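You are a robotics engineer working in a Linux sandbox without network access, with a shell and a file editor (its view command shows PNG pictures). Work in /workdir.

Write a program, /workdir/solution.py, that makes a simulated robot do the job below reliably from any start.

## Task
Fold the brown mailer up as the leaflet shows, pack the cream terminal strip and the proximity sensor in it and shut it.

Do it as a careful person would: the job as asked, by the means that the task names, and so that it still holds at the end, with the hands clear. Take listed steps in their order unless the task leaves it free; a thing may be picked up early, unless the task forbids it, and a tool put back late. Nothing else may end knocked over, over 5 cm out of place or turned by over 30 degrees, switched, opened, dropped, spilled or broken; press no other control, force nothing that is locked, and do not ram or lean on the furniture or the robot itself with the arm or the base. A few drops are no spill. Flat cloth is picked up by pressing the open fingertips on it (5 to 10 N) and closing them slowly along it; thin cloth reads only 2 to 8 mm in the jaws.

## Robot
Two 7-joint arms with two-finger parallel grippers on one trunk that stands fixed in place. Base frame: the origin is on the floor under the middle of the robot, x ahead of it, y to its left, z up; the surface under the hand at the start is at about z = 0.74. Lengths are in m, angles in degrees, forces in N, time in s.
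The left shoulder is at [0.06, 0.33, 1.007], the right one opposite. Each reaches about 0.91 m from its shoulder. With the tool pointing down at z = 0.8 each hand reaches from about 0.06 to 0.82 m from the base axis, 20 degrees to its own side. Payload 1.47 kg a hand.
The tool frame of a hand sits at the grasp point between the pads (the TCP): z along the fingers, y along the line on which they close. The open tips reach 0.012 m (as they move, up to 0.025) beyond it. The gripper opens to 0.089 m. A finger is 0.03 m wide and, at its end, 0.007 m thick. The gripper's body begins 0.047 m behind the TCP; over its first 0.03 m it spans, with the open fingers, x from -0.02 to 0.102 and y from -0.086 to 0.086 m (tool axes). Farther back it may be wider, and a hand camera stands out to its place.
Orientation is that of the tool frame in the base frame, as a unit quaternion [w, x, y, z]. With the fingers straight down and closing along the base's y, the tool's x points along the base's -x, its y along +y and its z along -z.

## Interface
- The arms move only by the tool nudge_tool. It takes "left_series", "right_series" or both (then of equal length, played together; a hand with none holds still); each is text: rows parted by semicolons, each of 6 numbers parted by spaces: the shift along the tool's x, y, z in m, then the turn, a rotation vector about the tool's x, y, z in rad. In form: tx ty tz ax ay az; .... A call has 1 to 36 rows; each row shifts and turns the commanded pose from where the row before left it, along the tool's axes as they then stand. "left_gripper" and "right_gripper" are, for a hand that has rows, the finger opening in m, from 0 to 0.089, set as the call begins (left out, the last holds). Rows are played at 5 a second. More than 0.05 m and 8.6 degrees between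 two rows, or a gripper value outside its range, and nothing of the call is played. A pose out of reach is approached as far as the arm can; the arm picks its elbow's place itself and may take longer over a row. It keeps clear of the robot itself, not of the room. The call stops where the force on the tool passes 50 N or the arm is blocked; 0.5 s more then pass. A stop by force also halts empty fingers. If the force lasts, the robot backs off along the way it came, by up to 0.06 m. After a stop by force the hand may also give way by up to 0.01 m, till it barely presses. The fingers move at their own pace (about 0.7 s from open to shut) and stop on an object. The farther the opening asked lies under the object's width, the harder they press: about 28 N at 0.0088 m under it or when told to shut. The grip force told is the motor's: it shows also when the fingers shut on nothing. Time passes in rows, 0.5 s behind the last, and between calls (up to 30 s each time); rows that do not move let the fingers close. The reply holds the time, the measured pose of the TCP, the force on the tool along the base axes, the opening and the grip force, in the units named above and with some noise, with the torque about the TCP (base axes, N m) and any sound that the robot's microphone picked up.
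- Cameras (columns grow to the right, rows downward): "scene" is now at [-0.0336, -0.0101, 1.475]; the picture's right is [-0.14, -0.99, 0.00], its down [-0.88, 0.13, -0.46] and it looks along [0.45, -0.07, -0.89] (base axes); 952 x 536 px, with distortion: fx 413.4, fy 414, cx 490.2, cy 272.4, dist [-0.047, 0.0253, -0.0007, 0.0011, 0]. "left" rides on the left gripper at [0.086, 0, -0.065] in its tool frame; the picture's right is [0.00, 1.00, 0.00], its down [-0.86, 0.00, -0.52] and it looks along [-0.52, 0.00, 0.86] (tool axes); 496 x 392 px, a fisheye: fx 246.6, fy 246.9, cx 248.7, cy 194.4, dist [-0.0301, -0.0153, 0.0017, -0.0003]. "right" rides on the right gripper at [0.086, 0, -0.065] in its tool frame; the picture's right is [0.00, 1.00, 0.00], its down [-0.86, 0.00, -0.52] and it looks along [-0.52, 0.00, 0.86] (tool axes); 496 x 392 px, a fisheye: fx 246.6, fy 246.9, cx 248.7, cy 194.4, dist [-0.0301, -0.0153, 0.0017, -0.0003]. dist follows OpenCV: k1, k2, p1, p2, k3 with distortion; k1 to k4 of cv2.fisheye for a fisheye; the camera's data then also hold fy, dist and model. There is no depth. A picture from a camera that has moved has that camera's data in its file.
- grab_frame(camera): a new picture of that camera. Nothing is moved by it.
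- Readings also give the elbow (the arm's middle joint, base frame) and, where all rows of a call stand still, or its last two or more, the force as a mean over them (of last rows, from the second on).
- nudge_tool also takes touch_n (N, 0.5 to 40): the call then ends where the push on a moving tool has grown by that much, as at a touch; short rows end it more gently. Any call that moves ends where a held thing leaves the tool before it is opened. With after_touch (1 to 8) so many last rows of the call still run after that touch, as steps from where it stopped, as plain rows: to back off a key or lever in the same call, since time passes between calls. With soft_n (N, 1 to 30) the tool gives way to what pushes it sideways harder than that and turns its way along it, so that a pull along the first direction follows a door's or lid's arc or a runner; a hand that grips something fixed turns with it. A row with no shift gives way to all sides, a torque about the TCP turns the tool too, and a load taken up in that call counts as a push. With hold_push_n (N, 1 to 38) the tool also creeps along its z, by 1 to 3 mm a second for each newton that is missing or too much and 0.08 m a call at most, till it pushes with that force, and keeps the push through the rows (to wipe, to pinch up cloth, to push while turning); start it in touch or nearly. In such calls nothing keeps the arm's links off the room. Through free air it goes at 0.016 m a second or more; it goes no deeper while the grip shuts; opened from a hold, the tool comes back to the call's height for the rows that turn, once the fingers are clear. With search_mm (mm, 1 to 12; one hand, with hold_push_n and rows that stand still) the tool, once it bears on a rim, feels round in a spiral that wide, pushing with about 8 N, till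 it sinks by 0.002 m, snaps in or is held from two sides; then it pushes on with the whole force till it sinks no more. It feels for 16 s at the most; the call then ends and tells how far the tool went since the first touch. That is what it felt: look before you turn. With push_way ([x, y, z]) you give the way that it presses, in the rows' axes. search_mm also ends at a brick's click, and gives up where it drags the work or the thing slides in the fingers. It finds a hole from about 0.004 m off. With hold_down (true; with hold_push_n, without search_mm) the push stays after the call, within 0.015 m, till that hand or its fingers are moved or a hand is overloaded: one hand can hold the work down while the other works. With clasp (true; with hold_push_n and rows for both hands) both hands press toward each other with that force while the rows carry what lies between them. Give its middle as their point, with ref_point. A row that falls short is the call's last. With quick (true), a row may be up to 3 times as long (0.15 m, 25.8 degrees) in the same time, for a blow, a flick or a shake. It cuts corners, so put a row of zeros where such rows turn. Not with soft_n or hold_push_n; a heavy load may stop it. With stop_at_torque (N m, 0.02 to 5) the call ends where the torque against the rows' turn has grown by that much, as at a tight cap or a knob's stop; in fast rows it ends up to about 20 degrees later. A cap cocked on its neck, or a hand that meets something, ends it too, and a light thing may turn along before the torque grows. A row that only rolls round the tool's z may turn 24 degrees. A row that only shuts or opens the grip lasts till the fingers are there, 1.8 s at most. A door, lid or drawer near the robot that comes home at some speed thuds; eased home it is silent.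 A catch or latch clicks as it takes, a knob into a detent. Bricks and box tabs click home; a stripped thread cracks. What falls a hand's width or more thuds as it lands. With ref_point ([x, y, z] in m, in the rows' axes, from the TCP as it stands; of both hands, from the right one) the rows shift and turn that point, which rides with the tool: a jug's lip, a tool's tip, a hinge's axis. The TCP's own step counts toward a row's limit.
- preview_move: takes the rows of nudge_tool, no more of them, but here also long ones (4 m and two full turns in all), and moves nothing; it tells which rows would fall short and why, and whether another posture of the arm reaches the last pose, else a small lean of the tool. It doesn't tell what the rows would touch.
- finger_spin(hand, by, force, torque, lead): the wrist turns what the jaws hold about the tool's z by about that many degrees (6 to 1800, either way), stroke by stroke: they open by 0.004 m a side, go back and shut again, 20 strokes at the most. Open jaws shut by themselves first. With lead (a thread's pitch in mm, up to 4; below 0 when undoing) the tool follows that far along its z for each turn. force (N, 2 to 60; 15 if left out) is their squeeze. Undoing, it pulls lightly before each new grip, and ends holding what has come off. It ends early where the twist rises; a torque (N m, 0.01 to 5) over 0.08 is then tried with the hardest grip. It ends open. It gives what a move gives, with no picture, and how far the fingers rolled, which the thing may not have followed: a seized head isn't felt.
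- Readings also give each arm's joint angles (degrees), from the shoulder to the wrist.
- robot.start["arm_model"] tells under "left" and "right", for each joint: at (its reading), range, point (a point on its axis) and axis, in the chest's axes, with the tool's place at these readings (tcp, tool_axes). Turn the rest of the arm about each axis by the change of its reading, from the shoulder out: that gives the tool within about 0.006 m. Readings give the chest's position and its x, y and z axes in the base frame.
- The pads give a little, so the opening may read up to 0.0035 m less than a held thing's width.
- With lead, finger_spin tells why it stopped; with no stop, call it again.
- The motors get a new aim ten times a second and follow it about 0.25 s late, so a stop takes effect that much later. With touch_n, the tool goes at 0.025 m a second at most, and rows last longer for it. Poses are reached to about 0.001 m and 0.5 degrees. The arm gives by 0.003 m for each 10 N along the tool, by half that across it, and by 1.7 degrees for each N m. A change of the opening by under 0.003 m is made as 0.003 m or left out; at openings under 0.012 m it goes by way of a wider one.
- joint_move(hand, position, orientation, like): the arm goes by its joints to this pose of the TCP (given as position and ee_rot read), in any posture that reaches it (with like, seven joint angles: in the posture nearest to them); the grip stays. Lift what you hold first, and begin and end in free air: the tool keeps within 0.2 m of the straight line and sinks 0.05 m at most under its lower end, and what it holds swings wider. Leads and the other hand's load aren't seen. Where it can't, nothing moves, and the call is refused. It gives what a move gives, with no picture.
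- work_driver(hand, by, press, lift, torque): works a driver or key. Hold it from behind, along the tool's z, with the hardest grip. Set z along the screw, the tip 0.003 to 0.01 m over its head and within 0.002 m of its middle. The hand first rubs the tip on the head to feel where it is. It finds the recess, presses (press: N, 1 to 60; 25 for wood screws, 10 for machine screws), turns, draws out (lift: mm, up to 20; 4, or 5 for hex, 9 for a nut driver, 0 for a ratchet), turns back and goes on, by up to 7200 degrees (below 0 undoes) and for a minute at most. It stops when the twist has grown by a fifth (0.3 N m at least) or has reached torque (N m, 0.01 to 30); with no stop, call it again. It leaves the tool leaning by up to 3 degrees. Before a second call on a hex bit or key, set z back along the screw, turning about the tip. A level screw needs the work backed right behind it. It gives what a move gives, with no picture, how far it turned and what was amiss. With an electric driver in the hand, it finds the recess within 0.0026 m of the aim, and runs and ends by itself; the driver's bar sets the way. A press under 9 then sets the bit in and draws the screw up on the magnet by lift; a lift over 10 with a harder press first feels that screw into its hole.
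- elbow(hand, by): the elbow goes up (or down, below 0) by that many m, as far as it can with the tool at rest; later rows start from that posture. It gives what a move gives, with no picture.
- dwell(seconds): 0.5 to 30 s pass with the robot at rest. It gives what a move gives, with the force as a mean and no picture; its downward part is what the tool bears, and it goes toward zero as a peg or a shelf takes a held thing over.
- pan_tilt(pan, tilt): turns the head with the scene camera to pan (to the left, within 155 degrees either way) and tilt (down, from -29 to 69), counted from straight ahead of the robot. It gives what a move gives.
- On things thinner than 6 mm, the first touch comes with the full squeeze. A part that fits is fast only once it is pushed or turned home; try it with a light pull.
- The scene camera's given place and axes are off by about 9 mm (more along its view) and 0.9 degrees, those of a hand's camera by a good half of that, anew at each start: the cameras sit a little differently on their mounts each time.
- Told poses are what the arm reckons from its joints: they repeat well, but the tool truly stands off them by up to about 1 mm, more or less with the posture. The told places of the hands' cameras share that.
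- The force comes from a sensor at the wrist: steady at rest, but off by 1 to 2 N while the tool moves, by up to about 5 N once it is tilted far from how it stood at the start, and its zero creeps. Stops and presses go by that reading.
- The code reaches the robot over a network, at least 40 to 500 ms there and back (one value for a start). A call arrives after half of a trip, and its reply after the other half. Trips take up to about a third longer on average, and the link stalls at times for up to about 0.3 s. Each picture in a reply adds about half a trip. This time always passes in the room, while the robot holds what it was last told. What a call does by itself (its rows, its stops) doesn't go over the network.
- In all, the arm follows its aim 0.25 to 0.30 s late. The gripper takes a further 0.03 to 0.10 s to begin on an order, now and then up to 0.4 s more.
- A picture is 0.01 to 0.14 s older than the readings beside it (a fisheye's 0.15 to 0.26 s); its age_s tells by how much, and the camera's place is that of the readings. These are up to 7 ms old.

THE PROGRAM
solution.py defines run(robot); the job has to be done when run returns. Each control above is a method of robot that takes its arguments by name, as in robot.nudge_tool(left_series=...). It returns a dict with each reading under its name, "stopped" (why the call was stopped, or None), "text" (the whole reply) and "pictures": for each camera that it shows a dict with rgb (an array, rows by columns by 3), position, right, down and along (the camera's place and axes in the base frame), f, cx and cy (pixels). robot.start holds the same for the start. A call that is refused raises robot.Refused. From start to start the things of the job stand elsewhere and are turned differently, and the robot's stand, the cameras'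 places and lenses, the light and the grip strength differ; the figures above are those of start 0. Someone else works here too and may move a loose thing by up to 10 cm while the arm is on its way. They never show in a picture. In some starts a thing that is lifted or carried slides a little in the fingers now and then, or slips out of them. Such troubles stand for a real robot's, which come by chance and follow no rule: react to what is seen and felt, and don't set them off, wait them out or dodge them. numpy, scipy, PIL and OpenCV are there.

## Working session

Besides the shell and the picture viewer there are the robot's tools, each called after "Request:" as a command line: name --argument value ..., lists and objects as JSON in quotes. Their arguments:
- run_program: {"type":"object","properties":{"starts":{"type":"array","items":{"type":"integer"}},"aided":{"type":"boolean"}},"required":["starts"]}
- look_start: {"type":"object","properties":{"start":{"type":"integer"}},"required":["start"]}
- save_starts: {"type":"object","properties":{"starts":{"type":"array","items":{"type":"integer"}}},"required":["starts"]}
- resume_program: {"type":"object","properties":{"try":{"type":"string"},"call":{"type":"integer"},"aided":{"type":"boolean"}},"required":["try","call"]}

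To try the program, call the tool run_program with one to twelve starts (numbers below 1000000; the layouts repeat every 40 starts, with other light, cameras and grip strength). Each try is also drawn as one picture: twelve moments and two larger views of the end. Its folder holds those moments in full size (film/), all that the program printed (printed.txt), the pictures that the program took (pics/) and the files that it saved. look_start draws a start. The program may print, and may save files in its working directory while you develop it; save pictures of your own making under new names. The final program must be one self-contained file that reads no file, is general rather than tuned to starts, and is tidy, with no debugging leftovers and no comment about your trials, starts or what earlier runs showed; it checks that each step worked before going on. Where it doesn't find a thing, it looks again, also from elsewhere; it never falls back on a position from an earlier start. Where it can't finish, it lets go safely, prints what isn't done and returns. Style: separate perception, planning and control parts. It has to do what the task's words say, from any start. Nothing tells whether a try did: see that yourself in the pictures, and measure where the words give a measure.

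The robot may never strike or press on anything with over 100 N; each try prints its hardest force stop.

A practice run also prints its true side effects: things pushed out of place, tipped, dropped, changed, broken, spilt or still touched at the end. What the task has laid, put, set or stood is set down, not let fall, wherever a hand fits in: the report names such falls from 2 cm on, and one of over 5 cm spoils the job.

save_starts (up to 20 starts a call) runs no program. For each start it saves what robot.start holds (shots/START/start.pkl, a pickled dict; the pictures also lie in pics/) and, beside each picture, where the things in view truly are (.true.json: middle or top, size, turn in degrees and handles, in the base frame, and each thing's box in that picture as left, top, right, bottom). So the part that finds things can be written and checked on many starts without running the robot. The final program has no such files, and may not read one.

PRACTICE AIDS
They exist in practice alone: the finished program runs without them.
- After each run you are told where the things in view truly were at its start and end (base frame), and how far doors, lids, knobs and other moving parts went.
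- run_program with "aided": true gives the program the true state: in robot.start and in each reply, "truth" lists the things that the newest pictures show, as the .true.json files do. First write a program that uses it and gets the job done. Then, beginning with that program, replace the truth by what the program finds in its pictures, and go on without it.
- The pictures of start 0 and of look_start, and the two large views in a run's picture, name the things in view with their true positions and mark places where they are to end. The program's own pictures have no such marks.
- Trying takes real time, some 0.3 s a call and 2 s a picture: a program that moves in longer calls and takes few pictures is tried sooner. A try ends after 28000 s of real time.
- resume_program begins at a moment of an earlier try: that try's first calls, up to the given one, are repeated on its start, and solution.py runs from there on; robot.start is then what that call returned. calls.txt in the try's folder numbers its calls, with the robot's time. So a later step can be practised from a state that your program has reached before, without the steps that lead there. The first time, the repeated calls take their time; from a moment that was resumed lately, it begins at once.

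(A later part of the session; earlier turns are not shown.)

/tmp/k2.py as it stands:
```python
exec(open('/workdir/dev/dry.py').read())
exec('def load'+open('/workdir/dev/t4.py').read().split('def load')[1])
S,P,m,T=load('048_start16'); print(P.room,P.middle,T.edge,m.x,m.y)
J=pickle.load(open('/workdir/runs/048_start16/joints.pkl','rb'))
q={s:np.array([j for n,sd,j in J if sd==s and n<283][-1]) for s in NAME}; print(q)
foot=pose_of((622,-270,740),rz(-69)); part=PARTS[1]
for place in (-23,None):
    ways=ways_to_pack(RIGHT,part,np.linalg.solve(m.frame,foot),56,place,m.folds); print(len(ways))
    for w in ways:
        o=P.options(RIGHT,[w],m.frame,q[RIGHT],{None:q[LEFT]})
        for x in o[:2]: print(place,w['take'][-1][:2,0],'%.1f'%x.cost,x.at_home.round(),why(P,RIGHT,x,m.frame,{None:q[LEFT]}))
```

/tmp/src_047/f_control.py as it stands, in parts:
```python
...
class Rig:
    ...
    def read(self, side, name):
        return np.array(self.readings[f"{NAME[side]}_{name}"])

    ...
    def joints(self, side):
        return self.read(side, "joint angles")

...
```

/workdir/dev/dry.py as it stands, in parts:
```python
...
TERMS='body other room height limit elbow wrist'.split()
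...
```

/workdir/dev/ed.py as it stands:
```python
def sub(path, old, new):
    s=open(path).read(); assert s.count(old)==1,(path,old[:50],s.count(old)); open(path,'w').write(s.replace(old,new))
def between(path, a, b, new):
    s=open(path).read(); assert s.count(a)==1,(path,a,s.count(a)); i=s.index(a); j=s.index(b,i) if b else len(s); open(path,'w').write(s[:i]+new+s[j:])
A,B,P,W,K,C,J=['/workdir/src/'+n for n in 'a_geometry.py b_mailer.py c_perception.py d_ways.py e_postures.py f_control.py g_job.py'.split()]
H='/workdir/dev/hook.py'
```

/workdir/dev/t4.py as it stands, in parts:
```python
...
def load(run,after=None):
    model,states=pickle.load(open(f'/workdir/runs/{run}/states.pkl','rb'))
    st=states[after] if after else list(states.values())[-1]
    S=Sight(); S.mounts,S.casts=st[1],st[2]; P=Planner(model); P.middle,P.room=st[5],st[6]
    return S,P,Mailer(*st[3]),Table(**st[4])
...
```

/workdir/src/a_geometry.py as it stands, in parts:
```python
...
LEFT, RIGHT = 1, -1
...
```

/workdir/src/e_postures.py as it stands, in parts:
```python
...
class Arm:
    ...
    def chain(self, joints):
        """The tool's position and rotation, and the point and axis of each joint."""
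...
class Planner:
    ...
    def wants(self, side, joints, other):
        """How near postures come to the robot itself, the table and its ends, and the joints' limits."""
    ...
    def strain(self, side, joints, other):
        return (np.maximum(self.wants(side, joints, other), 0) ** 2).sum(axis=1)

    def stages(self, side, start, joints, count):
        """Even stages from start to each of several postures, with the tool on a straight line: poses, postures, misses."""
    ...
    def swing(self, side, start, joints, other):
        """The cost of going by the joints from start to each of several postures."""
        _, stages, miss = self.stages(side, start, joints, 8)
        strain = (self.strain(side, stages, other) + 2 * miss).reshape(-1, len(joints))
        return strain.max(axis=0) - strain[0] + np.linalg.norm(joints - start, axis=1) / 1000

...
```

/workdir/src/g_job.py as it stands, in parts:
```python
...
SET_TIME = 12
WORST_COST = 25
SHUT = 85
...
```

```bash
cd /workdir; cat > /tmp/k3.py <<'E'
import pickle,glob,numpy as np
for f in sorted(glob.glob('/workdir/runs/04[5-9]_*/joints.pkl')):
    J=pickle.load(open(f,'rb')); L={int(l.split()[0]):l for l in open(f.replace('joints.pkl','log.txt')) if l.split() and l.split()[0].isdigit() and 'FIND' not in l}
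    last={}; shown=0
    for n,s,q in J:
        odd=abs(q[2])>95 or q[5]<10 or q[3]<30
        if odd and not last.get(s,(0,))[0]: print(f[14:-11],n,s,last.get(s,(0,0))[1],'->',q,' '.join(L.get(n,'').split()[2:4]))
        last[s]=(odd,q)
E
python3 /tmp/k3.py; python3 - <<'E'
import pickle
J=pickle.load(open('/workdir/runs/048_start16/joints.pkl','rb'))
for n,s,q in J:
    if s==-1 and 195<n<290: print(n,q)
m=pickle.load(open('/workdir/runs/048_start16/states.pkl','rb'))[0]
print(m['arm_model']['right']['range'])
E
```

```text
047_start13 39 -1 [80.0, -62.0, -66.0, 103.0, -29.0, 119.0, 8.0] -> [120.0, -68.0, -97.0, 114.0, -41.0, 76.0, 26.0] approach r
047_start13 82 1 [-83.0, -64.0, 90.0, 130.0, 95.0, 91.0, 56.0] -> [-86.0, -67.0, 96.0, 130.0, 101.0, 88.0, 53.0] approach/approach l
047_start13 107 -1 [-46.0, -34.0, 71.0, 146.0, 66.0, 53.0, 71.0] -> [-70.0, -26.0, 100.0, 145.0, 77.0, 40.0, 59.0] approach/approach r
047_start13 113 1 [-95.0, -60.0, 53.0, 137.0, 86.0, 128.0, 146.0] -> [-107.0, -70.0, 103.0, 126.0, 124.0, 103.0, 141.0] fold_ear l
047_start13 132 1 [-57.0, -43.0, 92.0, 128.0, 74.0, 58.0, 82.0] -> [-68.0, -48.0, 107.0, 127.0, 86.0, 53.0, 73.0] approach/approach l
047_start13 165 1 [80.0, -86.0, -64.0, 142.0, -34.0, 57.0, -138.0] -> [88.0, -89.0, -108.0, 141.0, -59.0, 34.0, -154.0] roll_in/approach l
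047_start13 215 -1 [-62.0, -22.0, 93.0, 150.0, 93.0, 24.0, -45.0] -> [-68.0, -25.0, 100.0, 148.0, 96.0, 25.0, -46.0] roll_in r
047_start13 293 -1 [130.0, -56.0, -86.0, 131.0, -74.0, 69.0, -97.0] -> [135.0, -59.0, -98.0, 132.0, -83.0, 63.0, -93.0] lay_in r
047_start16 46 -1 [-70.0, -42.0, 44.0, 126.0, 31.0, 84.0, 36.0] -> [-88.0, -58.0, 112.0, 109.0, 65.0, 58.0, 67.0] lift_front_edge/approach r
047_start16 80 -1 [-96.0, -52.0, 95.0, 128.0, 84.0, 83.0, 48.0] -> [-100.0, -54.0, 103.0, 128.0, 90.0, 81.0, 44.0] approach/approach r
047_start16 104 -1 [-61.0, -40.0, 88.0, 133.0, 71.0, 58.0, 74.0] -> [-74.0, -43.0, 105.0, 133.0, 83.0, 53.0, 64.0] approach/approach r
047_start16 129 1 [-59.0, -34.0, 89.0, 134.0, 68.0, 53.0, 77.0] -> [-75.0, -38.0, 108.0, 133.0, 81.0, 47.0, 66.0] approach/approach l
047_start16 135 -1 [-102.0, -46.0, 55.0, 132.0, 75.0, 122.0, 139.0] -> [-124.0, -59.0, 112.0, 120.0, 111.0, 97.0, 132.0] fold_ear r
047_start16 162 1 [-84.0, -37.0, 46.0, 137.0, 75.0, 104.0, -45.0] -> [-134.0, -30.0, 116.0, 144.0, 96.0, 82.0, -77.0] roll_in/approach l
047_start16 204 -1 [-75.0, 29.0, 71.0, 149.0, 84.0, 27.0, -78.0] -> [-84.0, 18.0, 96.0, 150.0, 92.0, 24.0, -68.0] roll_in/raise r
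047_start16 206 -1 [-74.0, 20.0, 81.0, 149.0, 93.0, 25.0, -74.0] -> [4.0, 10.0, 34.0, 146.0, 46.0, -4.0, -6.0] roll_in/over r
047_start16 223 -1 [101.0, 14.0, -66.0, 142.0, 2.0, 16.0, 36.0] -> [132.0, 8.0, -99.0, 141.0, -8.0, 24.0, 42.0] let_go/leave r
047_start16 237 1 [116.0, -58.0, -95.0, 106.0, -72.0, 76.0, -97.0] -> [119.0, -63.0, -104.0, 108.0, -79.0, 70.0, -91.0] pick_up l
047_start16 252 1 [148.0, -56.0, -94.0, 118.0, -73.0, 70.0, -97.0] -> [152.0, -60.0, -104.0, 118.0, -81.0, 64.0, -94.0] lay_in l
047_start20 41 -1 [86.0, -77.0, -91.0, 139.0, -59.0, 60.0, 68.0] -> [88.0, -77.0, -99.0, 139.0, -64.0, 55.0, 67.0] approach/approach r
047_start20 81 -1 [96.0, -65.0, -93.0, 142.0, -52.0, 46.0, 131.0] -> [100.0, -66.0, -103.0, 141.0, -59.0, 40.0, 132.0] approach/approach r
047_start20 106 -1 [-42.0, -39.0, 72.0, 146.0, 70.0, 57.0, 72.0] -> [-60.0, -34.0, 96.0, 146.0, 82.0, 46.0, 60.0] approach/approach r
047_start20 113 1 [-90.0, -47.0, 51.0, 136.0, 78.0, 116.0, 146.0] -> [-110.0, -54.0, 108.0, 133.0, 114.0, 93.0, 132.0] fold_ear l
047_start20 119 1 [-90.0, -46.0, 94.0, 156.0, 100.0, 98.0, 115.0] -> [-92.0, -50.0, 109.0, 142.0, 113.0, 90.0, 125.0] fold_ear/bend front
047_start20 132 1 [-46.0, -33.0, 86.0, 137.0, 68.0, 48.0, 85.0] -> [-64.0, -36.0, 108.0, 136.0, 82.0, 42.0, 74.0] approach/approach l
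047_start20 165 1 [74.0, -83.0, -64.0, 142.0, -28.0, 57.0, -143.0] -> [78.0, -84.0, -110.0, 148.0, -55.0, 33.0, -159.0] roll_in/approach l
047_start20 199 1 [-54.0, -41.0, 87.0, 132.0, 71.0, 60.0, 82.0] -> [-64.0, -43.0, 103.0, 134.0, 83.0, 54.0, 74.0] approach/approach l
047_start20 211 -1 [-45.0, -5.0, 41.0, 158.0, 92.0, 51.0, -73.0] -> [-35.0, 3.0, 75.0, 151.0, 83.0, -0.0, -40.0] roll_in/over r
047_start25 45 1 [-33.0, -31.0, 26.0, 128.0, 14.0, 75.0, 79.0] -> [-66.0, -33.0, 121.0, 130.0, 41.0, 37.0, 119.0] lift_front_edge/approach l
047_start25 103 1 [-47.0, -40.0, 78.0, 142.0, 71.0, 57.0, 73.0] -> [-63.0, -39.0, 99.0, 141.0, 84.0, 49.0, 63.0] approach/approach l
047_start25 128 -1 [-48.0, -40.0, 82.0, 138.0, 72.0, 55.0, 79.0] -> [-63.0, -41.0, 102.0, 138.0, 86.0, 48.0, 69.0] approach/approach r
047_start25 161 -1 [67.0, -74.0, -64.0, 140.0, -15.0, 58.0, -156.0] -> [77.0, -83.0, -108.0, 146.0, -48.0, 36.0, -165.0] roll_in/approach r
047_start25 193 -1 [-53.0, -38.0, 85.0, 135.0, 69.0, 59.0, 79.0] -> [-66.0, -40.0, 103.0, 136.0, 82.0, 52.0, 70.0] approach/approach r
047_start25 200 1 [72.0, -89.0, -64.0, 136.0, -30.0, 69.0, -146.0] -> [70.0, -94.0, -106.0, 143.0, -55.0, 49.0, -163.0] roll_in/approach l
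047_start25 207 1 [118.0, -61.0, -95.0, 141.0, -80.0, 43.0, -101.0] -> [121.0, -60.0, -98.0, 140.0, -82.0, 43.0, -99.0] roll_in l
047_start25 352 1 [-69.0, -31.0, 45.0, 120.0, 14.0, 90.0, 41.0] -> [-107.0, -52.0, 114.0, 64.0, 46.0, 99.0, 89.0] shut/approach l
047_start6 128 -1 [-45.0, -40.0, 79.0, 141.0, 71.0, 58.0, 72.0] -> [-60.0, -40.0, 100.0, 140.0, 84.0, 51.0, 62.0] approach/approach r
047_start6 171 -1 [76.0, -88.0, -64.0, 136.0, -28.0, 69.0, -148.0] -> [79.0, -94.0, -104.0, 138.0, -53.0, 50.0, -165.0] roll_in/approach r
047_start6 211 1 [69.0, -87.0, -65.0, 139.0, -31.0, 62.0, -143.0] -> [57.0, -88.0, -111.0, 156.0, -61.0, 42.0, -160.0] roll_in/approach l
047_start6 218 1 [117.0, -58.0, -93.0, 146.0, -85.0, 42.0, -86.0] -> [120.0, -57.0, -96.0, 145.0, -87.0, 42.0, -84.0] roll_in l
047_start6 265 1 [146.0, -69.0, -94.0, 129.0, -88.0, 76.0, -79.0] -> [146.0, -69.0, -96.0, 129.0, -89.0, 75.0, -78.0] lay_in/touch l
047_start8 45 1 [-23.0, -29.0, 20.0, 128.0, 11.0, 74.0, 74.0] -> [-41.0, -29.0, 112.0, 139.0, 43.0, 34.0, 120.0] lift_front_edge/approach l
047_start8 57 1 [-43.0, -31.0, 94.0, 125.0, 29.0, 45.0, 117.0] -> [-60.0, -29.0, 105.0, 114.0, 31.0, 60.0, 113.0] raise_front_wall/pinch l
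047_start8 63 1 [-25.0, -17.0, 81.0, 138.0, 40.0, 38.0, 108.0] -> [-40.0, -15.0, 109.0, 147.0, 55.0, 23.0, 102.0] raise_front_wall/lay l
047_start8 110 1 [-80.0, -42.0, 49.0, 136.0, 76.0, 112.0, 146.0] -> [-113.0, -50.0, 115.0, 126.0, 109.0, 88.0, 131.0] fold_ear l
047_start8 129 1 [-48.0, -33.0, 89.0, 134.0, 67.0, 50.0, 82.0] -> [-64.0, -37.0, 109.0, 133.0, 81.0, 44.0, 71.0] approach/approach l
047_start8 162 1 [79.0, -83.0, -64.0, 141.0, -27.0, 58.0, -145.0] -> [88.0, -84.0, -108.0, 143.0, -51.0, 34.0, -161.0] roll_in/approach l
048_start16 46 -1 [-70.0, -41.0, 44.0, 126.0, 31.0, 84.0, 36.0] -> [-89.0, -58.0, 112.0, 108.0, 65.0, 58.0, 67.0] lift_front_edge/approach r
048_start16 86 -1 [-105.0, -59.0, 50.0, 127.0, 70.0, 120.0, 55.0] -> [-128.0, -77.0, 98.0, 69.0, 110.0, 84.0, 94.0] raise_back_wall/approach r
048_start16 88 -1 [-110.0, -62.0, 88.0, 93.0, 92.0, 110.0, 76.0] -> [-109.0, -72.0, 100.0, 98.0, 100.0, 104.0, 72.0] raise_back_wall/raise r
048_start16 104 -1 [-58.0, -35.0, 87.0, 135.0, 69.0, 53.0, 78.0] -> [-73.0, -39.0, 107.0, 134.0, 82.0, 47.0, 67.0] approach/approach r
048_start16 129 1 [-59.0, -33.0, 88.0, 134.0, 67.0, 54.0, 74.0] -> [-75.0, -37.0, 108.0, 133.0, 80.0, 48.0, 64.0] approach/approach l
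048_start16 135 -1 [-102.0, -47.0, 54.0, 133.0, 77.0, 121.0, 141.0] -> [-121.0, -59.0, 110.0, 125.0, 113.0, 97.0, 132.0] fold_ear r
048_start16 149 -1 [-75.0, -37.0, 43.0, 125.0, 43.0, 93.0, 52.0] -> [-108.0, -42.0, 104.0, 87.0, 61.0, 79.0, 86.0] approach r
048_start16 161 1 [-85.0, -35.0, 46.0, 136.0, 73.0, 105.0, -47.0] -> [-136.0, -32.0, 118.0, 140.0, 93.0, 83.0, -77.0] roll_in/approach l
048_start16 163 -1 [-89.0, -28.0, 93.0, 116.0, 66.0, 71.0, 70.0] -> [-88.0, -37.0, 96.0, 108.0, 60.0, 72.0, 83.0] roll_in r
048_start16 205 -1 [-52.0, 1.0, 59.0, 153.0, 103.0, 41.0, -73.0] -> [-24.0, 32.0, 72.0, 134.0, 96.0, -29.0, -61.0] roll_in/over r
048_start16 238 1 [117.0, -72.0, -85.0, 105.0, -84.0, 90.0, -92.0] -> [118.0, -79.0, -96.0, 108.0, -94.0, 81.0, -89.0] lay_in l
048_start16 245 1 [148.0, -72.0, -86.0, 117.0, -84.0, 84.0, -98.0] -> [149.0, -76.0, -96.0, 118.0, -93.0, 77.0, -95.0] lay_in/lower l
048_start16 263 1 [146.0, -50.0, -92.0, 118.0, -66.0, 68.0, -99.0] -> [154.0, -56.0, -108.0, 120.0, -80.0, 59.0, -91.0] lay_in l
048_start16 269 1 [100.0, -56.0, -83.0, 139.0, -73.0, 63.0, -123.0] -> [148.0, -52.0, -97.0, 117.0, -70.0, 65.0, -102.0] carry l
048_start16 288 -1 [-79.0, -51.0, 49.0, 128.0, 31.0, 80.0, -154.0] -> [-109.0, -56.0, 100.0, 102.0, 48.0, 66.0, -132.0] reach_for/hover r
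048_start16 299 -1 [-92.0, -67.0, 86.0, 117.0, 62.0, 94.0, -25.0] -> [-94.0, -72.0, 96.0, 120.0, 71.0, 86.0, -27.0] lay_in/put aside
048_start41 113 1 [-80.0, -43.0, 47.0, 137.0, 77.0, 109.0, 148.0] -> [-109.0, -46.0, 112.0, 135.0, 110.0, 85.0, 129.0] fold_ear l
048_start41 119 1 [-86.0, -34.0, 94.0, 157.0, 96.0, 86.0, 115.0] -> [-92.0, -41.0, 113.0, 142.0, 110.0, 82.0, 124.0] fold_ear/bend front
048_start41 132 1 [-41.0, -26.0, 86.0, 138.0, 62.0, 41.0, 90.0] -> [-64.0, -30.0, 112.0, 137.0, 79.0, 35.0, 76.0] approach/approach l
048_start41 165 1 [73.0, -78.0, -64.0, 143.0, -22.0, 54.0, -147.0] -> [80.0, -78.0, -111.0, 153.0, -50.0, 26.0, -162.0] roll_in/approach l
048_start41 199 1 [-48.0, -32.0, 88.0, 134.0, 65.0, 52.0, 88.0] -> [-62.0, -35.0, 107.0, 136.0, 79.0, 46.0, 77.0] approach/approach l
048_start41 216 -1 [-51.0, -22.0, 94.0, 154.0, 95.0, 16.0, -41.0] -> [-51.0, -23.0, 96.0, 154.0, 90.0, 15.0, -35.0] roll_in r
048_start41 283 -1 [121.0, -24.0, -83.0, 141.0, -49.0, 43.0, -106.0] -> [148.0, -27.0, -115.0, 140.0, -65.0, 34.0, -93.0] lay_in/lower r
048_start41 346 -1 [-64.0, -23.0, 38.0, 118.0, 9.0, 90.0, 60.0] -> [-90.0, -25.0, 107.0, 104.0, 28.0, 80.0, 100.0] tuck_in/approach r
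048_start42 39 -1 [144.0, -76.0, -95.0, 101.0, -48.0, 82.0, 29.0] -> [144.0, -79.0, -100.0, 102.0, -51.0, 78.0, 28.0] approach/approach r
048_start42 169 -1 [-44.0, -1.0, 50.0, 154.0, 93.0, 47.0, -73.0] -> [-18.0, 8.0, 64.0, 150.0, 68.0, -4.0, -27.0] roll_in/over r
048_start42 186 -1 [132.0, 12.0, -91.0, 150.0, 4.0, 14.0, 32.0] -> [156.0, 19.0, -115.0, 149.0, 14.0, 23.0, 24.0] let_go/leave r
048_start42 208 1 [-28.0, -19.0, 38.0, 170.0, 110.0, 50.0, -70.0] -> [-50.0, -7.0, 101.0, 151.0, 97.0, -0.0, -33.0] roll_in/over l
048_start42 242 1 [78.0, -34.0, -64.0, 142.0, -35.0, 71.0, 3.0] -> [105.0, -22.0, -99.0, 148.0, -40.0, 47.0, 4.0] lay_in l
048_start43 129 -1 [-44.0, -39.0, 78.0, 141.0, 71.0, 58.0, 70.0] -> [-60.0, -39.0, 99.0, 141.0, 84.0, 51.0, 60.0] approach/approach r
048_start43 166 -1 [-50.0, 3.0, 54.0, 151.0, 88.0, 46.0, -72.0] -> [-23.0, 8.0, 66.0, 150.0, 60.0, -2.0, -24.0] roll_in/over r
048_start43 199 1 [68.0, -87.0, -65.0, 140.0, -33.0, 60.0, -140.0] -> [49.0, -87.0, -114.0, 162.0, -65.0, 40.0, -158.0] roll_in/approach l
048_start43 237 1 [68.0, -87.0, -65.0, 140.0, -33.0, 60.0, -140.0] -> [49.0, -87.0, -114.0, 162.0, -65.0, 41.0, -158.0] roll_in/approach l
048_start43 275 1 [68.0, -87.0, -65.0, 140.0, -33.0, 60.0, -140.0] -> [50.0, -88.0, -114.0, 162.0, -65.0, 41.0, -158.0] roll_in/approach l
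048_start6 81 -1 [-38.0, -25.0, 94.0, 154.0, 46.0, 30.0, 108.0] -> [-42.0, -24.0, 99.0, 154.0, 47.0, 28.0, 108.0] lift_front_edge/touch r
048_start6 98 -1 [-25.0, -20.0, 74.0, 158.0, 64.0, 29.0, 85.0] -> [-74.0, -20.0, 117.0, 139.0, 58.0, 33.0, 80.0] raise_front_wall/drag r
048_start6 162 -1 [-44.0, -40.0, 78.0, 141.0, 71.0, 58.0, 72.0] -> [-60.0, -40.0, 99.0, 141.0, 84.0, 51.0, 62.0] approach/approach r
048_start6 196 -1 [76.0, -88.0, -64.0, 136.0, -27.0, 70.0, -148.0] -> [79.0, -94.0, -104.0, 138.0, -53.0, 50.0, -165.0] roll_in/approach r
048_start6 235 1 [69.0, -87.0, -65.0, 138.0, -31.0, 62.0, -143.0] -> [56.0, -89.0, -111.0, 156.0, -61.0, 43.0, -160.0] roll_in/approach l
048_start6 247 1 [128.0, -54.0, -95.0, 141.0, -82.0, 54.0, -84.0] -> [128.0, -54.0, -96.0, 141.0, -82.0, 54.0, -84.0] roll_in l
048_start6 253 1 [132.0, -52.0, -95.0, 139.0, -77.0, 59.0, -86.0] -> [132.0, -52.0, -96.0, 139.0, -77.0, 59.0, -86.0] roll_in l
048_start6 280 1 [142.0, -63.0, -86.0, 127.0, -78.0, 78.0, -83.0] -> [146.0, -67.0, -97.0, 128.0, -88.0, 72.0, -78.0] lay_in/lower l
048_start6 371 -1 [-58.0, -28.0, 40.0, 120.0, 13.0, 91.0, 61.0] -> [-97.0, -36.0, 115.0, 88.0, 35.0, 87.0, 98.0] tuck_in/approach r
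048_start8 45 1 [-23.0, -30.0, 20.0, 129.0, 11.0, 74.0, 74.0] -> [-40.0, -30.0, 112.0, 140.0, 43.0, 34.0, 120.0] lift_front_edge/approach l
048_start8 57 1 [-42.0, -32.0, 94.0, 125.0, 29.0, 45.0, 118.0] -> [-60.0, -29.0, 105.0, 114.0, 31.0, 60.0, 113.0] raise_front_wall/pinch l
048_start8 63 1 [-25.0, -16.0, 82.0, 139.0, 40.0, 37.0, 108.0] -> [-40.0, -15.0, 109.0, 147.0, 56.0, 22.0, 102.0] raise_front_wall/lay l
048_start8 110 1 [-80.0, -42.0, 49.0, 136.0, 75.0, 111.0, 146.0] -> [-112.0, -50.0, 114.0, 127.0, 109.0, 88.0, 131.0] fold_ear l
048_start8 129 1 [-47.0, -34.0, 88.0, 134.0, 68.0, 50.0, 82.0] -> [-64.0, -38.0, 109.0, 133.0, 82.0, 45.0, 71.0] approach/approach l
048_start8 162 1 [79.0, -83.0, -64.0, 141.0, -27.0, 58.0, -144.0] -> [87.0, -84.0, -109.0, 144.0, -51.0, 33.0, -161.0] roll_in/approach l
048_start8 209 -1 [-52.0, -22.0, 95.0, 155.0, 96.0, 14.0, -36.0] -> [-53.0, -23.0, 98.0, 154.0, 90.0, 12.0, -30.0] roll_in r
048_start8 245 1 [158.0, -64.0, -91.0, 116.0, -79.0, 78.0, -91.0] -> [162.0, -68.0, -101.0, 117.0, -87.0, 71.0, -88.0] lay_in/lower l
048_start8 352 -1 [-77.0, -25.0, 46.0, 116.0, 12.0, 91.0, 58.0] -> [-87.0, -35.0, 97.0, 103.0, 37.0, 85.0, 95.0] tuck_in/approach r
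197 [-63.0, -30.0, 31.0, 139.0, 71.0, 89.0, -40.0]
198 [-63.0, -30.0, 31.0, 139.0, 71.0, 89.0, -40.0]
200 [-63.0, 13.0, 47.0, 151.0, 84.0, 47.0, -78.0]
201 [-56.0, 12.0, 53.0, 152.0, 97.0, 43.0, -80.0]
203 [-49.0, -8.0, 60.0, 154.0, 104.0, 45.0, -65.0]
204 [-52.0, 1.0, 59.0, 153.0, 103.0, 41.0, -73.0]
205 [-24.0, 32.0, 72.0, 134.0, 96.0, -29.0, -61.0]
206 [-24.0, 32.0, 72.0, 134.0, 96.0, -29.0, -61.0]
207 [-19.0, 34.0, 68.0, 133.0, 93.0, -31.0, -58.0]
208 [-16.0, 36.0, 67.0, 130.0, 97.0, -35.0, -63.0]
209 [-14.0, 38.0, 66.0, 128.0, 98.0, -39.0, -65.0]
210 [-11.0, 40.0, 64.0, 125.0, 100.0, -42.0, -67.0]
211 [-8.0, 41.0, 62.0, 124.0, 100.0, -46.0, -68.0]
212 [-5.0, 43.0, 61.0, 121.0, 101.0, -49.0, -70.0]
213 [-3.0, 44.0, 60.0, 119.0, 103.0, -53.0, -72.0]
214 [-4.0, 44.0, 61.0, 119.0, 103.0, -52.0, -72.0]
215 [-4.0, 43.0, 61.0, 120.0, 103.0, -52.0, -73.0]
216 [-4.0, 43.0, 61.0, 120.0, 103.0, -52.0, -73.0]
217 [-4.0, 43.0, 61.0, 120.0, 103.0, -52.0, -73.0]
218 [-4.0, 43.0, 61.0, 120.0, 103.0, -52.0, -73.0]
219 [-10.0, 39.0, 68.0, 116.0, 112.0, -57.0, -82.0]
220 [-10.0, 40.0, 68.0, 115.0, 112.0, -57.0, -83.0]
221 [-8.0, 40.0, 66.0, 116.0, 110.0, -55.0, -80.0]
222 [-11.0, 39.0, 70.0, 113.0, 114.0, -60.0, -85.0]
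223 [-82.0, 47.0, 117.0, 110.0, 126.0, -80.0, -135.0]
284 [-118.0, 52.0, 147.0, 158.0, 87.0, -55.0, -133.0]
285 [-51.0, -57.0, 26.0, 158.0, 67.0, 50.0, -161.0]
286 [-79.0, -51.0, 49.0, 128.0, 31.0, 80.0, -154.0]
287 [-79.0, -51.0, 49.0, 128.0, 31.0, 80.0, -154.0]
288 [-109.0, -56.0, 100.0, 102.0, 48.0, 66.0, -132.0]
289 [-109.0, -56.0, 100.0, 102.0, 48.0, 66.0, -132.0]
[[-175.0, 175.0], [-116.0, 118.0], [-175.0, 175.0], [-3.0, 181.0], [-175.0, 175.0], [-95.0, 178.0], [-175.0, 175.0]]
```

```bash
cd /workdir; cat >> /tmp/k2.py <<'E'
_,st,miss=P.stages(RIGHT,q[RIGHT],np.array([[-85,-56,51,127,36,84,-157.]]),8)
print(TERMS)
for s,w,mi in zip(st,P.wants(RIGHT,st,q[LEFT]),miss): print(s.round(),np.maximum(w,0)**2,mi.round(),P.arms[RIGHT].chain(s[None])[0].round())
E
python3 /tmp/k2.py | tail -10; grep -n "swing" runs/048_start16/log.txt | sed -n 22,40p | dev/c 150
```

```text
['body', 'other', 'room', 'height', 'limit', 'elbow', 'wrist']
[ -82.   47.  117.  110.  126.  -80. -135.] [ 0.   0.   0.   0.   0.4  0.  49. ] 0.0 [[ 451. -390. 1058.]]
[-105.   40.  134.  130.  117.  -63. -132.] [ 0.   0.   0.   0.   0.   0.  34.2] 0.0 [[ 447. -392. 1058.]]
[-118.   45.  147.  149.   99.  -54. -128.] [ 0.  0.  0.  0.  0.  0. 28.] 0.0 [[ 443. -395. 1058.]]
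[-123.   54.  149.  162.   81.  -52. -139.] [ 0.   0.   0.   0.   0.   0.  26.5] 24.0 [[ 438. -404. 1067.]]
[ -44.  -60.   29.  165.   91.   36. -148.] [0.  0.  0.  0.  0.3 0.  0. ] 4.0 [[ 436. -403. 1056.]]
[ -51.  -59.   27.  160.   74.   48. -159.] [0.2 0.  0.  0.  0.2 0.  0. ] 0.0 [[ 431. -403. 1057.]]
[ -60.  -57.   31.  151.   58.   59. -162.] [0.4 0.  0.  0.  0.8 0.  0. ] 0.0 [[ 427. -406. 1057.]]
[ -71.  -55.   40.  140.   44.   71. -160.] [0.  0.  0.  0.  0.4 0.  0. ] 0.0 [[ 423. -409. 1057.]]
[ -85.  -56.   51.  127.   36.   84. -157.] [0.  0.  0.  0.  0.1 0.  0. ] 0.0 [[ 419. -412. 1057.]]
316:284 726s swing r join p[ -4.8 -401.7 307.8] o0.0 f[ 0.6 -0.2 -0.7] T(491 -3 z0 y-3.0 t0) 
317:285 733s swing r join p[ -18. -403.5 303.8] o0.0 f[ 0.8 -0.1 -0.3] T(491 -3 z0 y-3.0 t0) 
318:286 734s swing r join p[ -44. -418. 295.8] o0.0 f[ 0.3 0.3 -0.3] T(491 -3 z0 y-3.0 t0) 
338:305 776s swing r join p[ -56.1 -391.4 295.3] o36.4 f[ 0.5 0.1 -0.4] T(491 -3 z0 y-3.0 t0) 
351:312 792s swing r join p[ -40.8 -389. 307.6] o87.9 f[ 0.3 0.3 -0.6] T(491 -3 z0 y-3.0 t0) 
352:313 796s swing r join p[ -29.3 -388.9 307.6] o87.9 f[ 0.2 0.3 -0.1] T(491 -3 z0 y-3.0 t0) 
362:322 816s swing r join p[ -57.2 -390.6 296.8] o48.4 f[ 0.3 0.7 -0.3] T(491 -2 z0 y-3.0 t0) 
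375:329 835s swing l join p[-76.4 389.6 307.7] o88.4 f[1.9 0. 0.5] T(491 -2 z0 y-3.0 t0) 
385:338 858s swing l join p[-103.7 387.1 296.7] o48.4 f[1.7 0.2 0.5] T(491 -2 z0 y-3.0 t0) 
398:345 875s swing l join p[-76.6 390.7 307.5] o88.4 f[1.5 0.5 0.5] T(491 -2 z0 y-3.0 t0) 
408:354 896s swing l join p[-103.7 387.9 297. ] o48.4 f[1.5 0.5 0.6] T(491 -3 z0 y-3.0 t0) 
421:361 915s swing l join p[-77.2 391.2 308. ] o88.4 f[2. 0.5 0.3] T(491 -3 z0 y-3.0 t0) 
431:370 938s swing l join p[-103.2 387.7 296.3] o48.1 f[1.6 0.7 0.3] T(491 -3 z0 y-3.0 t0) 
444:377 954s swing l join p[-104.7 401.9 308.5] o87.9 f[1.5 0.6 0.2] T(491 -3 z0 y-3.0 t0) 
445:378 956s swing l join p[-104.5 415.3 307.9] o87.9 f[1.6 0.7 0.1] T(491 -3 z0 y-3.0 t0) 
456:388 982s swing l join p[-93.4 390. 294.5] o12.0 f[1.5 0.5 0.5] T(504 1 z0 y0.0 t0) 
```

```bash
cd /workdir; cat > /tmp/e.py <<'E'
exec(open('/workdir/dev/ed.py').read())
sub(K,"strain = (self.strain(side, stages, other) + 2 * miss).reshape","strain = (self.strain(side, stages, other) + miss / 4).reshape")
sub(J,"WORST_COST = 25","WORST_COST = 40")
E
python3 /tmp/e.py; sed -n '/== fold_flaps/,$p' runs/048_start41/log.txt | dev/c 170
```

```text
== fold_flaps ()
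295 FIND 421.1 -56.8 -0.4 moved 0.1 err(0.1 1.2 0.6) ag 0.95 cpu 0.3 lid=1 T(421 -58 z0 y-1.0 t0)
 PLAN right way 0 cost 11.8 [-10. -13. -19. 122. 35. 94. -33.] cpu 0.7
 PLAN left way 0 cost 3.6 [ 89. -91. -58. 132. -38. 80. 49.] cpu 0.7
 PLAN right way 0 cost 1.1 [-11. 5. -28. 126. 61. 117. 40.] cpu 0.5
296 785s swing r join p[ -11.7 -324.5 309.5] o88.1 f[ 0.8 -0.1 -1.6] T(421 -58 z0 y-1.0 t0) 
297 786s swing r join p[ -8.3 -260.4 318.7] o88.1 f[ 0.3 -1.5 -1.5] T(421 -58 z0 y-1.0 t0) 
298 789s set_out r p[ -8. -250.2 317.9] o43.9 f[ 0.3 -1.4 -1.6] T(421 -58 z0 y-1.0 t0) 
299 791s approach r p[ 53.6 -130.7 217.8] o43.9 f[ 0.3 -1.4 -2. ] T(421 -58 z0 y-1.0 t0) 
300 FIND 421.1 -57.0 -0.3 moved 0.2 err(0.1 1.0 0.7) ag 0.95 cpu 0.3 lid=1 T(421 -58 z0 y-1.0 t0)
301 793s approach/approach r p[ 53.5 -50.5 218.9] o43.9 f[ 0.6 -1.4 -1.5] T(421 -58 z0 y-1.0 t0) 
302 795s pinch r p[ 53.5 -49.7 218.7] o3.2 f[ 0.6 -1.1 -1.3] T(420 -58 z1 y0.0 t0) 
303 796s pinch/set r p[ 56.5 -49.6 218.3] o2.9 f[ 0.6 -1. 0.6] T(420 -58 z1 y0.0 t0) tuck=0 
304 FIND 420.6 -57.5 0.2 moved 1.6 err(0.6 0.5 0.2) ag 0.95 cpu 0.3 lid=1 T(420 -58 z1 y0.0 t0)
 PLAN left way 0 cost 0.5 [ 1. -12. -21. 139. 65. 95. -130.] cpu 0.2
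305 801s swing l join p[-12.6 321.6 310.8] o88.3 f[ 0.1 -0. 0.3] T(420 -58 z1 y0.0 t0) 
306 805s swing l join p[ -9.6 258.2 317.4] o88.3 f[0.4 0.2 0.2] T(421 -58 z1 y0.0 t0) 
307 806s set_out l p[ -9.7 248.9 315.4] o55.6 f[0.4 0.2 0.1] T(421 -58 z1 y0.0 t0) 
308 809s fold_wing l p[107.5 161.1 131.7] o55.6 f[0.1 0.4 0.3] T(421 -58 z0 y0.0 t0) 
309 817s fold_wing/bend l p[ 52.8 57. 122.2] o55.6 f[0. 2.1 0.3] T(419 -60 z0 y1.0 t0) lid=-0 lw=131 
310 818s fold_wing l p[ 48.8 48.5 122.1] o35.5 f[-0.5 1.3 -0.1] T(420 -59 z0 y0.0 t0) lw=143 
311 820s fold_wing l p[ 51.2 48.6 122. ] o19.9 f[-1.4 0.3 0.5] T(421 -59 z0 y-1.0 t0) lw=155 
312 821s fold_wing l p[ 54.3 48.7 122. ] o7.6 f[-0.6 2.7 0.5] T(420 -59 z1 y0.0 t0) lw=172 
313 822s fold_wing l p[ 54.2 48.5 122. ] o7.6 f[-0.4 2.7 0.2] T(420 -59 z1 y0.0 t0) 
314 829s fold_flaps/bend r p[ 19.3 -50.2 151.4] o3.2 f[-0.8 -2.7 -1.2] T(421 -60 z1 y0.0 t0) rw=-7 tuck=122 
315 842s fold_flaps r dwel p[ 19.3 -50.4 151.3] o3.2 f[-0.5 -2.6 -1.4] T(421 -60 z1 y0.0 t0) strip(425 -38 z12 y-180 t0) 
316 846s fold_flaps/ease r p[ 14.1 -50. 187.1] o2.9 f[ 1. -3. -1.7] T(420 -60 z1 y0.0 t0) rw=-1 tuck=75 
317 847s let_go r p[ 14. -49.7 187.4] o30.0 f[ 0.6 -1.8 -1.7] T(420 -60 z1 y0.0 t0) tuck=73 
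318 849s let_go/leave r p[ 13.6 -139.2 185.9] o30.0 f[ 0.6 -1.6 -1.5] T(420 -60 z1 y1.0 t0) 
319 851s go_home r p[ -1. -247.5 319.5] o30.0 f[ 0.4 -1.7 -1.6] T(420 -61 z1 y1.0 t0) 
320 FIND 420.9 -60.2 0.9 moved 4.4 err(0.9 0.8 -0.1) ag 1.00 cpu 0.4 lid=1 T(420 -61 z1 y1.0 t0)
 PLAN right way 0 cost 0.3 [ -22. 1. -16. 125. 56. 113. -137.] cpu 0.1
321 855s swing r join p[ -17.1 -248.1 315. ] o30.0 f[ 0.3 -1.2 -1.6] T(420 -61 z1 y1.0 t0) 
322 856s set_out r p[ -17.1 -251.2 315.6] o55.9 f[ 0.3 -1.3 -1.6] T(420 -61 z1 y1.0 t0) 
323 859s fold_wing r p[ 107.4 -159.6 131.9] o55.9 f[ 0.8 -1.2 -1.9] T(420 -61 z1 y1.0 t0) 
324 867s fold_wing/bend r p[ 51.8 -56. 123.3] o55.9 f[ 0.2 -3. -1.9] T(420 -60 z1 y0.0 t0) rw=132 
325 868s fold_wing r p[ 48.1 -46.8 122.9] o36.4 f[ 0.2 -2.5 -1.7] T(421 -61 z1 y1.0 t0) rw=145 
326 870s fold_wing r p[ 50.5 -47.1 122.6] o18.7 f[ 1.4 -0.9 -1.8] T(421 -62 z1 y2.0 t0) rw=157 sensor(427 -88 z15 y3 t0) 
327 871s fold_wing r p[ 53.5 -46.5 122.5] o7.9 f[ 1.4 -1.5 -2.1] T(420 -60 z1 y0.0 t0) rw=172 
328 872s fold_wing r p[ 53.4 -46.7 122.5] o7.9 f[ 1. -1.9 -1.9] T(420 -60 z1 y0.0 t0) 
329 873s let_go l p[ 54.9 50. 122.1] o24.4 f[-0.4 0.9 0.7] T(420 -60 z1 y0.0 t0) lw=158 
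330 876s let_go/leave l p[ 56.4 161.5 146. ] o24.0 f[0. 0.2 0.3] T(421 -59 z1 y-1.0 t0) lw=104 
331 878s go_home l p[ -6.5 249. 314.4] o24.0 f[0.2 0.4 0.2] T(421 -59 z1 y-1.0 t0) 
 PLAN left way 0 cost 4.0 [ -6. -22. -7. 132. 42. 83. -21.] cpu 0.6
332 881s swing l join p[ -4.4 287.9 302.2] o24.0 f[ 0.4 -0.1 0.1] T(421 -59 z1 y-1.0 t0) 
333 883s set_out l p[ -4.4 288.3 302.7] o0.0 f[ 0.4 -0. 0.2] T(421 -59 z1 y-1.0 t0) 
334 885s approach l p[-33.5 87.7 129.8] o0.0 f[ 0.3 -0. 0.2] T(421 -59 z1 y-1.0 t0) 
335 FIND 421.6 -58.6 -0.6 moved 4.9 err(0.6 0.4 0.4) ag 1.00 cpu 0.3 lid=1 T(421 -59 z1 y-1.0 t0)
336 888s approach/approach l p[-33. 87.8 82. ] o0.0 f[ 0.3 -0.1 0.3] T(421 -59 z1 y-1.0 t0) sensor(425 -85 z15 y0 t0) 
337 890s hold_down/touch l p[-33.2 87.7 69.6] o0.0 f[0.4 0.4 0.9] T(421 -59 z1 y-1.0 t0) STOP r 8
338 892s hold_down l p[-33.1 86.7 68.4] o0.0 f[-3.6 1.1 11.9] T(421 -59 z1 y-1.0 t0) 
339 FIND 421.7 -58.8 -0.7 moved 0.4 err(0.7 0.2 0.3) ag 1.00 cpu 0.4 lid=1 T(421 -59 z1 y-1.0 t0)
340 894s let_go r p[ 53.4 -46.3 122.9] o24.0 f[ 0. -1.4 -1.4] T(421 -59 z0 y-1.0 t0) rw=158 
341 897s let_go/leave r p[ 59.3 -160.3 145. ] o24.0 f[ 0.5 -0.8 -1.8] T(421 -59 z0 y-1.0 t0) rw=104 
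342 899s go_home r p[ -11.4 -248.9 314.4] o24.0 f[ 0.5 -1.2 -1.9] T(421 -59 z0 y-1.0 t0) 
== done fold_flaps call 342 T(421 -59 z0 y-1.0 t0) F=90 B=90 lfe=90 rfe=90 lbe=90 rbe=90 lo=90 ro=90 lt=86 rt=89 li=93 ri=90 lw=104 rw=104 tuck=73
== shut ()
343 FIND 421.7 -58.7 -0.7 moved 0.1 err(0.7 0.3 0.3) ag 1.00 cpu 0.3 lid=-0 T(421 -59 z0 y-1.0 t0)
 PLAN right way 0 cost 3.3 [-68. -24. 41. 117. 10. 90. 59.] cpu 0.3
344 905s swing r join p[ -32.2 -391.3 295.3] o24.0 f[ 0.9 0.2 -0.4] T(421 -59 z0 y-1.0 t0) 
345 906s set_out r p[ -32.1 -391.3 297.6] o49.9 f[ 1.1 0. -0.4] T(421 -59 z0 y-1.0 t0) 
346 911s tuck_in/approach r p[ 47.3 -25.1 195.7] o49.9 f[ 1.5 0.1 -0.2] T(421 -59 z0 y-1.0 t0) 
347 915s tuck_in/bend r p[ 38.8 -24.3 146.9] o50.4 f[1.1 0.7 2. ] T(421 -59 z0 y-1.0 t0) tuck=111 
348 922s tuck_in/lower r p[-26.7 -25.1 81.5] o50.8 f[-0.6 -1.3 1.8] T(421 -59 z0 y-1.0 t0) B=91 lid=62 
349 923s tuck_in l p[-33.2 87.9 77.8] o0.0 f[0.3 0. 0. ] T(421 -59 z0 y-1.0 t0) 
350 926s tuck_in/approach l p[-18.4 51.1 116.3] o0.0 f[0.1 0.1 1. ] T(422 -59 z0 y-1.0 t0) 
351 929s tuck_in/take over l p[-32.2 50.8 90.6] o0.0 f[1.1 1. 5.2] T(422 -58 z0 y0.0 t0) lid=74 
352 930s let_go r p[-27.8 -24.9 83. ] o62.4 f[ 0.6 -0.5 1.5] T(420 -59 z0 y-1.0 t0) F=87 tuck=107 
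353 932s let_go/leave r p[-75.3 -45.3 157.5] o62.4 f[-0.2 -1.5 -0.1] T(416 -59 z0 y-1.0 t0) lid=77 tuck=100 strip(420 -37 z11 y180 t0) sensor(422 -87
354 935s go_home r p[ 78.2 -390.5 304.7] o62.4 f[-0.3 -1.4 0.5] T(416 -59 z0 y-1.0 t0) F=89 
355 940s shut/press l p[-37.8 51.4 64.3] o0.0 f[ 0.1 -0.1 3.4] T(415 -58 z0 y-1.0 t0) lid=91 tuck=88 STOP r 19
356 952s shut l dwel p[-37.8 51.4 64.4] o0.0 f[-0. 0.2 3.5] T(415 -58 z0 y-1.0 t0) 
357 954s let_go/leave l p[-37.7 49.2 116.6] o0.0 f[0.1 0. 0. ] T(415 -58 z0 y-1.0 t0) 
358 957s go_home l p[-13.3 316.3 298.4] o0.0 f[ 0.3 -0.2 -0.1] T(415 -58 z0 y-1.0 t0) 
359 FIND 414.9 -57.7 -0.0 moved 8.3 err(-0.1 0.3 1.0) ag 1.00 cpu 0.4 lid=88 T(415 -58 z0 y-1.0 t0)
 PLAN left way 0 cost 0.3 [-15. -25. 7. 127. 23. 82. 77.] cpu 0.1
360 961s swing l join p[ -5.3 337.7 296.3] o0.0 f[ 0.3 -0.4 0.1] T(415 -58 z0 y-1.0 t0) 
361 963s set_out l p[ -5.3 341.5 307.4] o87.6 f[ 0.2 -0.3 -0.1] T(415 -58 z0 y-1.0 t0) 
362 966s measure_lid/view l p[ -8.6 170.4 170.9] o87.6 f[ 0.1 -0.1 -0.1] T(415 -58 z0 y-1.0 t0) 
 PLAN right way 0 cost 0.2 [-31. -18. 5. 120. 19. 87. 61.] cpu 0.1
363 968s swing r join p[ -5.2 -344.4 300.5] o62.4 f[ 0.7 -0.5 -0.6] T(415 -58 z0 y-1.0 t0) 
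364 970s set_out r p[ -5.1 -347. 308.8] o88.3 f[ 0.5 0. -0.9] T(415 -58 z0 y-1.0 t0) 
365 972s measure_lid/view r p[ -9.8 -169.4 170.4] o88.3 f[ 0.5 -0.6 -1. ] T(415 -58 z0 y-1.0 t0) 
367 973s look r dwel p[ -9.7 -169.9 170.7] o88.3 f[ 0.4 -0.3 -0.6] T(415 -58 z0 y-1.0 t0) 
369 975s look r dwel p[ -9.7 -169.9 170.7] o88.3 f[ 0.4 -0.3 -0.8] T(415 -58 z0 y-1.0 t0) 
370 FIND 414.8 -58.2 -0.9 moved 2.3 err(-0.2 -0.2 0.1) ag 1.00 cpu 0.5 lid=90 T(415 -58 z0 y-1.0 t0)
372 978s look r dwel p[ -7.1 -169.5 170.7] o88.3 f[ 0.4 -0.5 -0.9] T(415 -58 z0 y-1.0 t0) 
374 979s look r dwel p[ -7.1 -169.5 170.7] o88.3 f[ 0.4 -0.5 -0.8] T(415 -58 z0 y-1.0 t0) 
375 FIND 414.8 -58.1 -1.0 moved 0.2 err(-0.2 -0.1 0.0) ag 1.00 cpu 0.5 lid=91 T(415 -58 z0 y-1.0 t0)
376 983s go_home l p[-11.6 342.5 307.2] o87.6 f[ 0.3 -0.3 -0.1] T(415 -58 z0 y-1.0 t0) 
377 985s go_home r p[ 1.3 -345.2 308.6] o88.3 f[ 0.4 -0.4 -0.9] T(415 -58 z0 y-1.0 t0) 
== done shut call 377 T(415 -58 z0 y-1.0 t0) F=89 B=91 lfe=90 rfe=90 lbe=90 rbe=90 lo=90 ro=90 lt=87 rt=89 li=93 ri=90 lid=91 lw=103 rw=103 tuck=88
```

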